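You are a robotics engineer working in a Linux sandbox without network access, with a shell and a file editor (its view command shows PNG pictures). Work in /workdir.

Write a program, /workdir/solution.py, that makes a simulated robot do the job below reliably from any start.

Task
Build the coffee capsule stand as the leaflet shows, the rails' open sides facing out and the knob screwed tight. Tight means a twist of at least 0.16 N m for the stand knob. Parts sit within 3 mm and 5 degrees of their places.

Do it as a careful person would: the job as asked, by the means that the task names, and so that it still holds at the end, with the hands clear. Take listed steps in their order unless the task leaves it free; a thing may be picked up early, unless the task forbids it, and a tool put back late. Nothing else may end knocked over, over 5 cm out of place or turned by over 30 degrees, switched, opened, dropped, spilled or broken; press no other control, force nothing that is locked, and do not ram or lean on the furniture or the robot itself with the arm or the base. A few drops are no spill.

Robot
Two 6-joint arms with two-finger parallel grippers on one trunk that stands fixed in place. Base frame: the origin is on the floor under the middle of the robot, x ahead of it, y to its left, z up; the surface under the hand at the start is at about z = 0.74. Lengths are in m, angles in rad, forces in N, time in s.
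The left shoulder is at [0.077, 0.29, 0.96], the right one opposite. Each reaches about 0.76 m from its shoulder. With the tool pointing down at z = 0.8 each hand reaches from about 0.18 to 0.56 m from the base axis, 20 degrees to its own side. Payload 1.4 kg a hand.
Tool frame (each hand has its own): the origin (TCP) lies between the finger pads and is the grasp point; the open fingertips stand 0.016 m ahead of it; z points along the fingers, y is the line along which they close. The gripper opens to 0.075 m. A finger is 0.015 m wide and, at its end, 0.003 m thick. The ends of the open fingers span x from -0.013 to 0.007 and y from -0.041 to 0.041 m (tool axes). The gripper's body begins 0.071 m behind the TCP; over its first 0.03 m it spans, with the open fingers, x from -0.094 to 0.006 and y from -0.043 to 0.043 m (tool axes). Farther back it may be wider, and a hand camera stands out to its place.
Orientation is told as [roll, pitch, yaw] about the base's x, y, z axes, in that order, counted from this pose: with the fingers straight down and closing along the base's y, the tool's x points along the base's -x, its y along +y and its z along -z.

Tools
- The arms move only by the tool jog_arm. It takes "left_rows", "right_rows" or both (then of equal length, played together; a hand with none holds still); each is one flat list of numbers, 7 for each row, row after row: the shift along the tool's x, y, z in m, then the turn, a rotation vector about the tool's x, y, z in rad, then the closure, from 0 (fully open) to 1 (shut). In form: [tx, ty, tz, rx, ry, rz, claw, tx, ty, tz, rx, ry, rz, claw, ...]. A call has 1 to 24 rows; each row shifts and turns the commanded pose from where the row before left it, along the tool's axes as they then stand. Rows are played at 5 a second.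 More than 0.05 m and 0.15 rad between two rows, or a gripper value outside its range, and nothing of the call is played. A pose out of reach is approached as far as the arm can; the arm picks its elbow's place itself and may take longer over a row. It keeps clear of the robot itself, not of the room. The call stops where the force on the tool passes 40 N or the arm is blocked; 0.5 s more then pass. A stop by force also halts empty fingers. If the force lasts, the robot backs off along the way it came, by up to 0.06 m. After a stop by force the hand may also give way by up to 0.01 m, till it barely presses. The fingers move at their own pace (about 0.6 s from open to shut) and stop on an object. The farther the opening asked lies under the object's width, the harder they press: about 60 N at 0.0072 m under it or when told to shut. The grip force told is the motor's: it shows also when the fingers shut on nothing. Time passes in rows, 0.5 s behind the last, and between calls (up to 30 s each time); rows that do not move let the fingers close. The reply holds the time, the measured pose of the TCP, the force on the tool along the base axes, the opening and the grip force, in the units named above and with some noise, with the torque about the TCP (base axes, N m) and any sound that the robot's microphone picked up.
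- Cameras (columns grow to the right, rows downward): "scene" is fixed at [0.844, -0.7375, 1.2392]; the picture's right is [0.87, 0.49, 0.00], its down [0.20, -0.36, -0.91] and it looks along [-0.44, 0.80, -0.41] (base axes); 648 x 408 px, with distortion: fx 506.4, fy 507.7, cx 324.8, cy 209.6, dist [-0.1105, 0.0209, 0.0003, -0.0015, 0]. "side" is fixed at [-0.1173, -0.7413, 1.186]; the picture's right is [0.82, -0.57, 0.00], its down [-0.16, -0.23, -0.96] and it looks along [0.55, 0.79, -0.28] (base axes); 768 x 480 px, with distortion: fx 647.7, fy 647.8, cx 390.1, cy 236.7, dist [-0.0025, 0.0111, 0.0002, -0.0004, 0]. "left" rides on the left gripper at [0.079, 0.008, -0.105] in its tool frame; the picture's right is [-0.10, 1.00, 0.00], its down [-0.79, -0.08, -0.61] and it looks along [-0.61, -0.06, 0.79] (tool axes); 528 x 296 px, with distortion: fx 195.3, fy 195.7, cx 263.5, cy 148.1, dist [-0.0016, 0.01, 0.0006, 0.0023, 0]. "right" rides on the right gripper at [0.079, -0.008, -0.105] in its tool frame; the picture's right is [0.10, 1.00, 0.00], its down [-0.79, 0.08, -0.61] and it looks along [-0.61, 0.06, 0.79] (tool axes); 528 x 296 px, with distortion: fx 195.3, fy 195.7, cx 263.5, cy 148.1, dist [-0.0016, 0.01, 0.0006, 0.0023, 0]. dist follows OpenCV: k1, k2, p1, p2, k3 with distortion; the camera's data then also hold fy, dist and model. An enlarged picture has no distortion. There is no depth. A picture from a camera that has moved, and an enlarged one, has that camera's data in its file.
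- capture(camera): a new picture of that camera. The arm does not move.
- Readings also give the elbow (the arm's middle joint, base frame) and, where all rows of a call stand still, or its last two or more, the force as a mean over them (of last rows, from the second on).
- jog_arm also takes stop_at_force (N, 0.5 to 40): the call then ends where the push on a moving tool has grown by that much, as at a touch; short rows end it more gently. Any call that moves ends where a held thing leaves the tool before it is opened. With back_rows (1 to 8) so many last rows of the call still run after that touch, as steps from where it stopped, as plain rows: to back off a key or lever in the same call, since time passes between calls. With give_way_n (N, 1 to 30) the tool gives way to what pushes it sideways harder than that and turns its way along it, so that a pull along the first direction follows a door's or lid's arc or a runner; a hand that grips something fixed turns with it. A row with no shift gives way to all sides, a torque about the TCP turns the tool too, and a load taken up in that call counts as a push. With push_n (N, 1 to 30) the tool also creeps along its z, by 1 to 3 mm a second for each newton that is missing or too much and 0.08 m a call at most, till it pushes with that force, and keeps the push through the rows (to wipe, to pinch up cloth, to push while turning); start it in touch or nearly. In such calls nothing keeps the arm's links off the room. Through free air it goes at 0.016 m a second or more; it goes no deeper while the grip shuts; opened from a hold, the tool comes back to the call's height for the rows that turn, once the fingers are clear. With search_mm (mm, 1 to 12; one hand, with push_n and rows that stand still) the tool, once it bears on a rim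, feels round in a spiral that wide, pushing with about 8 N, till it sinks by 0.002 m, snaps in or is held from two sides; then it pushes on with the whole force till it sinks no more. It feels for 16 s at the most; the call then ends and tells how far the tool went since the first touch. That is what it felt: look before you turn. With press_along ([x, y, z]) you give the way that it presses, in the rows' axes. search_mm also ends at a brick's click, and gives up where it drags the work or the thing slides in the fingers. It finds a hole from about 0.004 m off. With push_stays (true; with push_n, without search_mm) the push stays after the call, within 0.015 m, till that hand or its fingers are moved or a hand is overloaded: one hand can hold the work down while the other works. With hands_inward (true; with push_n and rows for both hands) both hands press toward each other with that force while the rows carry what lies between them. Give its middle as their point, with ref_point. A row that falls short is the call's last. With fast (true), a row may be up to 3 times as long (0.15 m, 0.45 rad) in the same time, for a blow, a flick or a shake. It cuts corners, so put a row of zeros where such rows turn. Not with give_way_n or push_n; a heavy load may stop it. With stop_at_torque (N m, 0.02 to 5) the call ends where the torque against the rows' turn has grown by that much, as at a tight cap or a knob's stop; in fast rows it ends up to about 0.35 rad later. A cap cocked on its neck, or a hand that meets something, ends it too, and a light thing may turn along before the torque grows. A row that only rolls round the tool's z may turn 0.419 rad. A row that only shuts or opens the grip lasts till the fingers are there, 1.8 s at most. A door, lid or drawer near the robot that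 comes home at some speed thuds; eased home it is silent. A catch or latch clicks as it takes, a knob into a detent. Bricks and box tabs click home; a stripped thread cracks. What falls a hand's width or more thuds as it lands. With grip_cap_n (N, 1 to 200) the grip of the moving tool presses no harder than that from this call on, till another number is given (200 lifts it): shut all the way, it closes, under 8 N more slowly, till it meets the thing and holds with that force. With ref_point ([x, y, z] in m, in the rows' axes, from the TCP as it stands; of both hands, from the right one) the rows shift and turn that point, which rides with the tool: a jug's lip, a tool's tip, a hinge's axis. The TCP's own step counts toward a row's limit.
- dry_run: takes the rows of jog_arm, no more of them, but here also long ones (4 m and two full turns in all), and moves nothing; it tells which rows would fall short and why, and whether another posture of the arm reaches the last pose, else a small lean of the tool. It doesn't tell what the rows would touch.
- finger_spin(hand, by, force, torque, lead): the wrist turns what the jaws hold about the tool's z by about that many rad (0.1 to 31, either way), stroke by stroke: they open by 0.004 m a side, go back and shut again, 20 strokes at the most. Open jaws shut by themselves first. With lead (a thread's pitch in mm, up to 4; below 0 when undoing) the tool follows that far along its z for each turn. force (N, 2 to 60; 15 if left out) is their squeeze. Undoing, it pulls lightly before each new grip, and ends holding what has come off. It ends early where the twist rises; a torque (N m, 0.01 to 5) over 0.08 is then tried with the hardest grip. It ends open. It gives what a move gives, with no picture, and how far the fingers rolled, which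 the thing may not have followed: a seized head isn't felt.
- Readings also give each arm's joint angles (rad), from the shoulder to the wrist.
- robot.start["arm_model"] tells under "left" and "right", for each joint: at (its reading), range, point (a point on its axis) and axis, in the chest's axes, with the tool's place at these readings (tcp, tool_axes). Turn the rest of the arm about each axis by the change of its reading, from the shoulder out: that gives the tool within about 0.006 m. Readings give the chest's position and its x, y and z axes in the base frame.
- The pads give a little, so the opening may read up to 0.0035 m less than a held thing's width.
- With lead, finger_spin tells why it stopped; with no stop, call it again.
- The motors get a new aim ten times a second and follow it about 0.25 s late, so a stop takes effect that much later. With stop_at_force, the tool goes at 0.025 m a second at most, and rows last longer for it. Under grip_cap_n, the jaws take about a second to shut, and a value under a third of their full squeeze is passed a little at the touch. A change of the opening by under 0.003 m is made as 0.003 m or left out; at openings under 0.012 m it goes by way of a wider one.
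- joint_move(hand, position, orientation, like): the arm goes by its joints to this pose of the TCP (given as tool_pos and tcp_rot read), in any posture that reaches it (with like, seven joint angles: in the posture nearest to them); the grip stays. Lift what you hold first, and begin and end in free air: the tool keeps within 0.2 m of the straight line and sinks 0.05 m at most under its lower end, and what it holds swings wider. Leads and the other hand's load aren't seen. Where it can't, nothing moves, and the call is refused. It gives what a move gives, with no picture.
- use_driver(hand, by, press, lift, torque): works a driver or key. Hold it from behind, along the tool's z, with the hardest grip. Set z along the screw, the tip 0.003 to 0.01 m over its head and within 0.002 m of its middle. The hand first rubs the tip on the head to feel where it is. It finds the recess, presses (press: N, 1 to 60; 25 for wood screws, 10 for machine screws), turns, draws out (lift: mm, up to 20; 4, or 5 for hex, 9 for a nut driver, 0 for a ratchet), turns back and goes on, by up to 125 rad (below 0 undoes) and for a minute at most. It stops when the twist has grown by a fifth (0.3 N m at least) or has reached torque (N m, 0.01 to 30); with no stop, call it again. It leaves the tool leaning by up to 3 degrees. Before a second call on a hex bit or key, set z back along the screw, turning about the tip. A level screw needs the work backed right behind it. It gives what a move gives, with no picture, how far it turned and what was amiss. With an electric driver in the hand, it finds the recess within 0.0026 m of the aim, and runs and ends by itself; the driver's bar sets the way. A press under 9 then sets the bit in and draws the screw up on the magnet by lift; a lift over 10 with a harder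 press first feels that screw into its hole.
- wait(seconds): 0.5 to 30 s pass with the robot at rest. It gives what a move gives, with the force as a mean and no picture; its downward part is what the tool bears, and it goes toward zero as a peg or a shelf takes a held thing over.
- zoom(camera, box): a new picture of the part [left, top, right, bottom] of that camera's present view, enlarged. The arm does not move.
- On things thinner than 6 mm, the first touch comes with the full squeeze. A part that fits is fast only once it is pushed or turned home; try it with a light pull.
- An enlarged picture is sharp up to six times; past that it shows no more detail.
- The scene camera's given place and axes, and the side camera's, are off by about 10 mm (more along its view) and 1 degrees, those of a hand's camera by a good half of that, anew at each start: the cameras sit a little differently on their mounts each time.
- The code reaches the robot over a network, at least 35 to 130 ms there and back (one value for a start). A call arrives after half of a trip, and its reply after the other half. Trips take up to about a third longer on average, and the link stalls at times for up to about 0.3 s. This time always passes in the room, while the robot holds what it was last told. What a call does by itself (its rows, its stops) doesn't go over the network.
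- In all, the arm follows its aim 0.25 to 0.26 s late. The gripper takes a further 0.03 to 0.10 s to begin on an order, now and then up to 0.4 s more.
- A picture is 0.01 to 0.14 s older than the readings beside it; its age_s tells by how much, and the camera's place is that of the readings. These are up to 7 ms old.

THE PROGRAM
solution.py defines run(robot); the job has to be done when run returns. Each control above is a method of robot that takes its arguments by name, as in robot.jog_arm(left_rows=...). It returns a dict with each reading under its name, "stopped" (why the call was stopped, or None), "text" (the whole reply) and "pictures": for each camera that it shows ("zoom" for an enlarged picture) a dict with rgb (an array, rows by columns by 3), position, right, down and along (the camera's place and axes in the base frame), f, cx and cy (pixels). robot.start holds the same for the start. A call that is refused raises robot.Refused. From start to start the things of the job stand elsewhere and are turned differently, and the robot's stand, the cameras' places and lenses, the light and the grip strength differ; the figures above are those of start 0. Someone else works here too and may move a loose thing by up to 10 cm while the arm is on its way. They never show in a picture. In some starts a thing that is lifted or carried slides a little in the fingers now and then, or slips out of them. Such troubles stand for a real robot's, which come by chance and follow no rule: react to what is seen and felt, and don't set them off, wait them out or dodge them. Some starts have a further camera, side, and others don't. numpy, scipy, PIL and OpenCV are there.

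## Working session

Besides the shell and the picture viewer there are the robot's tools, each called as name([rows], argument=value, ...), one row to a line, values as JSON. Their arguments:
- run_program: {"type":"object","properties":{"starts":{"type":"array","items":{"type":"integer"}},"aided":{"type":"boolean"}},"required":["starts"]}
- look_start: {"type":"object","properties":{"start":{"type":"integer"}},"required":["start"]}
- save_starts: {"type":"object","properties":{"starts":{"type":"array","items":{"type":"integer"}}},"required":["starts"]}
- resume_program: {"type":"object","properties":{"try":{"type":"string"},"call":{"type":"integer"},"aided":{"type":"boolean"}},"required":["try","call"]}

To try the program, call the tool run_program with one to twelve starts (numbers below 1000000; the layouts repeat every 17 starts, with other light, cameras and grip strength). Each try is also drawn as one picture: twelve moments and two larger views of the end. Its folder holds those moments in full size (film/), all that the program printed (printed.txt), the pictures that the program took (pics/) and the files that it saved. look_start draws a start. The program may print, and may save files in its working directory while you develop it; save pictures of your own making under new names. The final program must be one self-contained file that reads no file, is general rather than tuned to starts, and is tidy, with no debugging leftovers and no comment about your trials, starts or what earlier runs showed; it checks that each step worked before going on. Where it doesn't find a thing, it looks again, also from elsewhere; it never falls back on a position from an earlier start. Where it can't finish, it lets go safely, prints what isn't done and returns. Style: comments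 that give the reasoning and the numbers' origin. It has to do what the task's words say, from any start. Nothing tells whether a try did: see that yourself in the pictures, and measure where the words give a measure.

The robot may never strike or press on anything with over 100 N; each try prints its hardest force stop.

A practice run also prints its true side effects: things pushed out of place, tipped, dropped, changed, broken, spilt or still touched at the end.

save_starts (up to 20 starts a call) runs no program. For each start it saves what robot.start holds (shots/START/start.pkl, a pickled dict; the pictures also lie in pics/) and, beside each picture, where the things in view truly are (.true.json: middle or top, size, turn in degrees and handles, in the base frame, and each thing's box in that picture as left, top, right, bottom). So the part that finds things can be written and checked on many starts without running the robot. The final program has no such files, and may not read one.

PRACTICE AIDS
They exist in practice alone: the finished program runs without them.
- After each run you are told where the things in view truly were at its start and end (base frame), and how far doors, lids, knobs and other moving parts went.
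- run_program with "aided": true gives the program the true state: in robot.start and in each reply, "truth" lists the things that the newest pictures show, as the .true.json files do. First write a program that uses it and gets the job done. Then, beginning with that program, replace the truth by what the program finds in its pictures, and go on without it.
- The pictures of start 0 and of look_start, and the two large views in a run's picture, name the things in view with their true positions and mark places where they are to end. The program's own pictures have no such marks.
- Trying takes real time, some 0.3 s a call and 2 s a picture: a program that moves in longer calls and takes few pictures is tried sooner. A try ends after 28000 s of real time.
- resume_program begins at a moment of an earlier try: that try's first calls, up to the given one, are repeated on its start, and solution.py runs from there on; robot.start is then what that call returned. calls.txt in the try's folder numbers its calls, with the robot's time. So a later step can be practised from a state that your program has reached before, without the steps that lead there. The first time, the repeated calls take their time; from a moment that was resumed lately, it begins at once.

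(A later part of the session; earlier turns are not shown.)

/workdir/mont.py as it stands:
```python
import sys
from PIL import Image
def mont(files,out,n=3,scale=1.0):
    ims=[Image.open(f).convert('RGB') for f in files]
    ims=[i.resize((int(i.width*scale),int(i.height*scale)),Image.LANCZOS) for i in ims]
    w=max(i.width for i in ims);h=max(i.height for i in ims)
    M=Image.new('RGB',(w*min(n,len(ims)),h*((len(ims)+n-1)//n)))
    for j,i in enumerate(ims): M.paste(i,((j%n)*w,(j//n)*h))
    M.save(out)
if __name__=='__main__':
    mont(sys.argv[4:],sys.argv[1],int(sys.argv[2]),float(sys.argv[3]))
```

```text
truly, parts that move: letter box door of flat 8 turns from 0 (shut) to 88 (open) degrees: 0 at the start, 0 to 0 on the way, 0 at the end; letter flap of flat 8 turns from 0 (shut) to 80 (open) degrees: -0 at the start, -0 to -0 on the way, -0 at the end; letter box lock of flat 8 turns from 0 (shut) to 90 (open) degrees: 0 at the start, 0 to 0 on the way, 0 at the end; letter box door of flat 6 turns from 0 (shut) to 88 (open) degrees: 0 at the start, 0 to 0 on the way, 0 at the end; letter box door of flat 7 turns from 0 (shut) to 88 (open) degrees: 0 at the start, 0 to 0 on the way, 0 at the end; letter flap of flat 7 turns from 0 (shut) to 80 (open) degrees: -0 at the start, -0 to -0 on the way, -0 at the end; letter box lock of flat 7 turns from 0 (shut) to 90 (open) degrees: 0 at the start, 0 to 0 on the way, 0 at the end; letter flap of flat 6 turns from 0 (shut) to 80 (open) degrees: -0 at the start, -0 to -0 on the way, -0 at the end

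start 111: the program ran to its end; ended at 120 s after 98 calls; force stops 0; side effects: none; picture: runs/027_start111/film.png
truly, at the start (base frame, m): thrust bearing middle [0.265, 0.074, 0.754], turned 81.0 degrees; black stand disc middle [0.325, 0.32, 0.764], turned -174.0 degrees; capsule rail middle [0.478, -0.17, 0.821], turned -90.0 degrees; capsule rail middle [0.478, -0.27, 0.821], turned -90.0 degrees; capsule rail middle [0.378, -0.17, 0.821], turned -90.0 degrees; capsule rail middle [0.378, -0.27, 0.821], turned -90.0 degrees; cream stand disc middle [0.521, 0.278, 0.764], turned -156.0 degrees; stand knob middle [0.312, 0.007, 0.763], turned -42.0 degrees; green work board middle [0.43, 0.0, 0.752], turned -90.0 degrees; capsule stand foot middle [0.46, 0.0, 0.845], turned -90.0 degrees
truly, at the end (base frame, m): thrust bearing middle [0.265, 0.074, 0.754], turned 81.0 degrees; black stand disc middle [0.325, 0.32, 0.764], turned -174.0 degrees; capsule rail middle [0.478, -0.17, 0.821], turned -90.0 degrees; capsule rail middle [0.478, -0.27, 0.821], turned -90.0 degrees; capsule rail middle [0.378, -0.17, 0.821], turned -90.0 degrees; capsule rail middle [0.378, -0.27, 0.821], turned -90.0 degrees; cream stand disc middle [0.521, 0.278, 0.764], turned -156.0 degrees; stand knob middle [0.312, 0.007, 0.763], turned -42.0 degrees; letter box door of flat 8 middle [0.292, -0.596, 1.007], turned to 0.0 degrees (shut 0.0, open 88.0); letter flap of flat 8 middle [0.292, -0.596, 1.04], turned to -0.0 degrees (shut 0.0, open 80.0); letter box door of flat 6 middle [0.292, -0.596, 1.132], turned to 0.0 degrees (shut 0.0, open 88.0); letter flap of flat 6 middle [0.292, -0.596, 1.165], turned to -0.0 degrees (shut 0.0, open 80.0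); letter box lock of flat 7 middle [0.462, -0.61, 0.99], turned to 0.0 degrees (shut 0.0, open 90.0); letter box lock of flat 5 middle [0.462, -0.61, 1.115], turned to 0.0 degrees (shut 0.0, open 90.0); letter box door of flat 7 middle [0.562, -0.596, 1.007], turned to 0.0 degrees (shut 0.0, open 88.0); letter flap of flat 7 middle [0.562, -0.596, 1.04], turned to -0.0 degrees (shut 0.0, open 80.0)
truly, parts that move: letter box door of flat 8 turns from 0 (shut) to 88 (open) degrees: 0 at the start, 0 to 0 on the way, 0 at the end; letter flap of flat 8 turns from 0 (shut) to 80 (open) degrees: -0 at the start, -0 to -0 on the way, -0 at the end; letter box door of flat 6 turns from 0 (shut) to 88 (open) degrees: 0 at the start, 0 to 0 on the way, 0 at the end; letter flap of flat 6 turns from 0 (shut) to 80 (open) degrees: -0 at the start, -0 to -0 on the way, -0 at the end; letter box lock of flat 7 turns from 0 (shut) to 90 (open) degrees: 0 at the start, 0 to 0 on the way, 0 at the end; letter box lock of flat 5 turns from 0 (shut) to 90 (open) degrees: 0 at the start, 0 to 0 on the way, 0 at the end; letter box lock of flat 8 turns from 0 (shut) to 90 (open) degrees: 0 at the start, 0 to 0 on the way, 0 at the end; letter box lock of flat 6 turns from 0 (shut) to 90 (open) degrees: 0 at the start, 0 to 0 on the way, 0 at the end

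start 112: the program ran to its end; ended at 907 s after 707 calls; force stops 0; side effects: none; picture: runs/027_start112/film.png
truly, at the start (base frame, m): thrust bearing middle [0.322, 0.198, 0.756], turned 167.0 degrees; black stand disc middle [0.267, 0.381, 0.764], turned -20.0 degrees; capsule rail middle [0.428, -0.12, 0.821], turned -90.0 degrees; capsule rail middle [0.428, -0.22, 0.821], turned -90.0 degrees; capsule rail middle [0.328, -0.12, 0.821], turned -90.0 degrees; capsule rail middle [0.328, -0.22, 0.821], turned -90.0 degrees; cream stand disc middle [0.466, 0.351, 0.764], turned -83.0 degrees; stand knob middle [0.304, 0.051, 0.763], turned 35.0 degrees; letter box door of flat 8 middle [0.242, -0.546, 1.007], turned to 0.0 degrees (shut 0.0, open 88.0); letter flap of flat 8 middle [0.242, -0.546, 1.04], turned to -0.0 degrees (shut 0.0, open 80.0); letter box lock of flat 7 middle [0.412, -0.56, 0.99], turned to 0.0 degrees (shut 0.0, open 90.0); letter box lock of flat 8 middle [0.142, -0.56, 0.99], turned to 0.0 degrees (shut 0.0, open 90.0); letter box door of flat 6 middle [0.242, -0.546, 1.132], turned to 0.0 degrees (shut 0.0, open 88.0); letter flap of flat 6 middle [0.242, -0.546, 1.165], turned to -0.0 degrees (shut 0.0, open 80.0); letter box lock of flat 5 middle [0.412, -0.56, 1.115], turned to 0.0 degrees (shut 0.0, open 90.0); letter box lock of flat 6 middle [0.142, -0.56, 1.115], turned to 0.0 degrees (shut 0.0, open 90.0)
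truly, at the end (base frame, m): thrust bearing middle [0.411, 0.05, 0.772], turned 135.0 degrees; black stand disc middle [0.41, 0.05, 0.789], turned 9.0 degrees; capsule rail middle [0.404, 0.091, 0.845], turned -172.0 degrees; capsule rail middle [0.418, 0.009, 0.845], turned 10.0 degrees; capsule rail middle [0.451, 0.057, 0.845], turned 99.0 degrees; capsule rail middle [0.369, 0.043, 0.845], turned -82.0 degrees; cream stand disc middle [0.41, 0.05, 0.915], turned -81.0 degrees; stand knob middle [0.41, 0.05, 0.94], turned 66.0 degrees; letter box door of flat 8 middle [0.242, -0.546, 1.007], turned to 0.0 degrees (shut 0.0, open 88.0); letter flap of flat 8 middle [0.242, -0.546, 1.04], turned to -0.0 degrees (shut 0.0, open 80.0); letter box lock of flat 7 middle [0.412, -0.56, 0.99], turned to 0.0 degrees (shut 0.0, open 90.0); letter box door of flat 6 middle [0.242, -0.546, 1.132], turned to 0.0 degrees (shut 0.0, open 88.0); letter box lock of flat 5 middle [0.412, -0.56, 1.115], turned to 0.0 degrees (shut 0.0, open 90.0); letter flap of flat 6 middle [0.242, -0.546, 1.165], turned to -0.0 degrees (shut 0.0, open 80.0); letter box door of flat 7 middle [0.512, -0.546, 1.007], turned to 0.0 degrees (shut 0.0, open 88.0); letter flap of flat 7 middle [0.512, -0.546, 1.04], turned to -0.0 degrees (shut 0.0, open 80.0)
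truly, parts that move: letter box door of flat 8 turns from 0 (shut) to 88 (open) degrees: 0 at the start, 0 to 0 on the way, 0 at the end; letter flap of flat 8 turns from 0 (shut) to 80 (open) degrees: -0 at the start, -0 to -0 on the way, -0 at the end; letter box lock of flat 7 turns from 0 (shut) to 90 (open) degrees: 0 at the start, 0 to 0 on the way, 0 at the end; letter box lock of flat 8 turns from 0 (shut) to 90 (open) degrees: 0 at the start, 0 to 0 on the way, 0 at the end; letter box door of flat 6 turns from 0 (shut) to 88 (open) degrees: 0 at the start, 0 to 0 on the way, 0 at the end; letter flap of flat 6 turns from 0 (shut) to 80 (open) degrees: -0 at the start, -0 to -0 on the way, -0 at the end; letter box lock of flat 5 turns from 0 (shut) to 90 (open) degrees: 0 at the start, 0 to 0 on the way, 0 at the end; letter box lock of flat 6 turns from 0 (shut) to 90 (open) degrees: 0 at the start, 0 to 0 on the way, 0 at the end
```

```bash
cd /workdir && ./lg2 027 170 22
```

```text
== 027_start101 0 be115 bl162 ra209 ra254 ra306 ra356 st362 st391 cr457 st660 kn749 
[391] stand_up . (5s)
[655] TROUBLE the knob is not where it should be sight<sight_knob<screw<mount
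[742] tighten 0.28 friction 0.05 
The stand is built; the knob took 0.28 N m.
== 027_start102 0 be93 bl140 ra194 ra247 ra296 ra346 st355 st380 cr424 kn713 
[350] TROUBLE the black disc is not where it should be sight<sight_stand<inspect<stand_up
[380] stand_up . (8s)
[706] tighten 0.29 friction 0.05 
The stand is built; the knob took 0.29 N m.
== 027_start103 0 be86 bl139 st161 st216 ra282 ra328 ra378 ra496 st502 st528 st534 st560 st583 cr638 kn926 
 [156] stopped in row 5 (right hand): the held thing left the tool; the commanded pose is now the measured one
[156] TROUBLE the right arm stopped: stopped in row 5 (right hand): the held thing left the tool; the commanded pose is now the measured one play<move<travel<carry<mount
Trying again: the right arm stopped: stopped in row 5 (right hand): the held thing left the tool; the commanded pose is now the measured one.
[198] swivel lean 38 pad [-9.5 -0.1 46.2] 
[198] TROUBLE no free holder can be reached into_holder<put_aside<make_reachable<mount
[201] TROUBLE no free holder can be reached into_holder<put_aside<empty<recover<build
[423] swivel lean 41 pad [-11.9 -0.1 19.3] (6s)
[528] stand_up . (5s)
[560] stand_up . (5s)
 [576] stopped in row 5 (left hand): the held thing left the tool; the commanded pose is now the measured one
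[576] TROUBLE the left arm stopped: stopped in row 5 (left hand): the held thing left the tool; the commanded pose is now the measured one play<move<travel<carry<mount
Trying again: the left arm stopped: stopped in row 5 (left hand): the held thing left the tool; the commanded pose is now the measured one.
[919] tighten 0.29 friction 0.05 
The stand is built; the knob took 0.29 N m.
== 027_start104 0 be84 bl138 ra184 ra229 ra272 ra318 cr361 kn652 
[645] tighten 0.29 friction 0.05 
The stand is built; the knob took 0.29 N m.
== 027_start105 0 be73 bl145 ra197 ra243 ra298 ra343 st349 st375 cr455 kn717 
 [140] heard: thud
[375] stand_up . (5s)
[710] tighten 0.29 friction 0.06 
The stand is built; the knob took 0.29 N m.
== 027_start106 0 be89 bl140 ra184 ra231 ra276 ra318 cr363 kn616 
[609] tighten 0.29 friction 0.05 
The stand is built; the knob took 0.29 N m.
== 027_start107 0 be156 bl204 ra255 ra305 ra352 ra398 st404 st431 cr479 kn739 
 [151] heard: thud
[431] stand_up . (5s)
[732] tighten 0.29 friction 0.07 
The stand is built; the knob took 0.29 N m.
== 027_start108 0 be82 bl130 ra178 ra224 ra279 ra324 st351 st377 cr429 st441 kn700 
[351] stand_up . (4s)
[377] stand_up . (3s)
[436] TROUBLE the knob is not where it should be sight<grasp<mount
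[693] tighten 0.29 friction 0.05 
The stand is built; the knob took 0.29 N m.
== 027_start109 0 be89 bl133 ra180 ra226 ra272 ra318 st324 st349 cr391 kn652 
[349] stand_up . (5s)
[645] tighten 0.30 friction 0.05 
The stand is built; the knob took 0.30 N m.
== 027_start110 0 be96 bl165 ra217 ra270 ra316 ra368 st374 st400 cr490 kn748 
[400] stand_up . (5s)
[741] tighten 0.29 friction 0.06 
The stand is built; the knob took 0.29 N m.
== 027_start111 0 
Stopped, as the bearing is nowhere to be seen. Not done: bearing, black disc, rail, rail, rail, rail, cream disc, knob
== 027_start112 0 be107 bl156 ra206 ra253 ra305 ra352 st358 st383 st394 cr450 kn706 
[383] stand_up . (5s)
[387] TROUBLE the cream disc is not where it should be sight<grasp<mount
[699] tighten 0.29 friction 0.05 
The stand is built; the knob took 0.29 N m.
```

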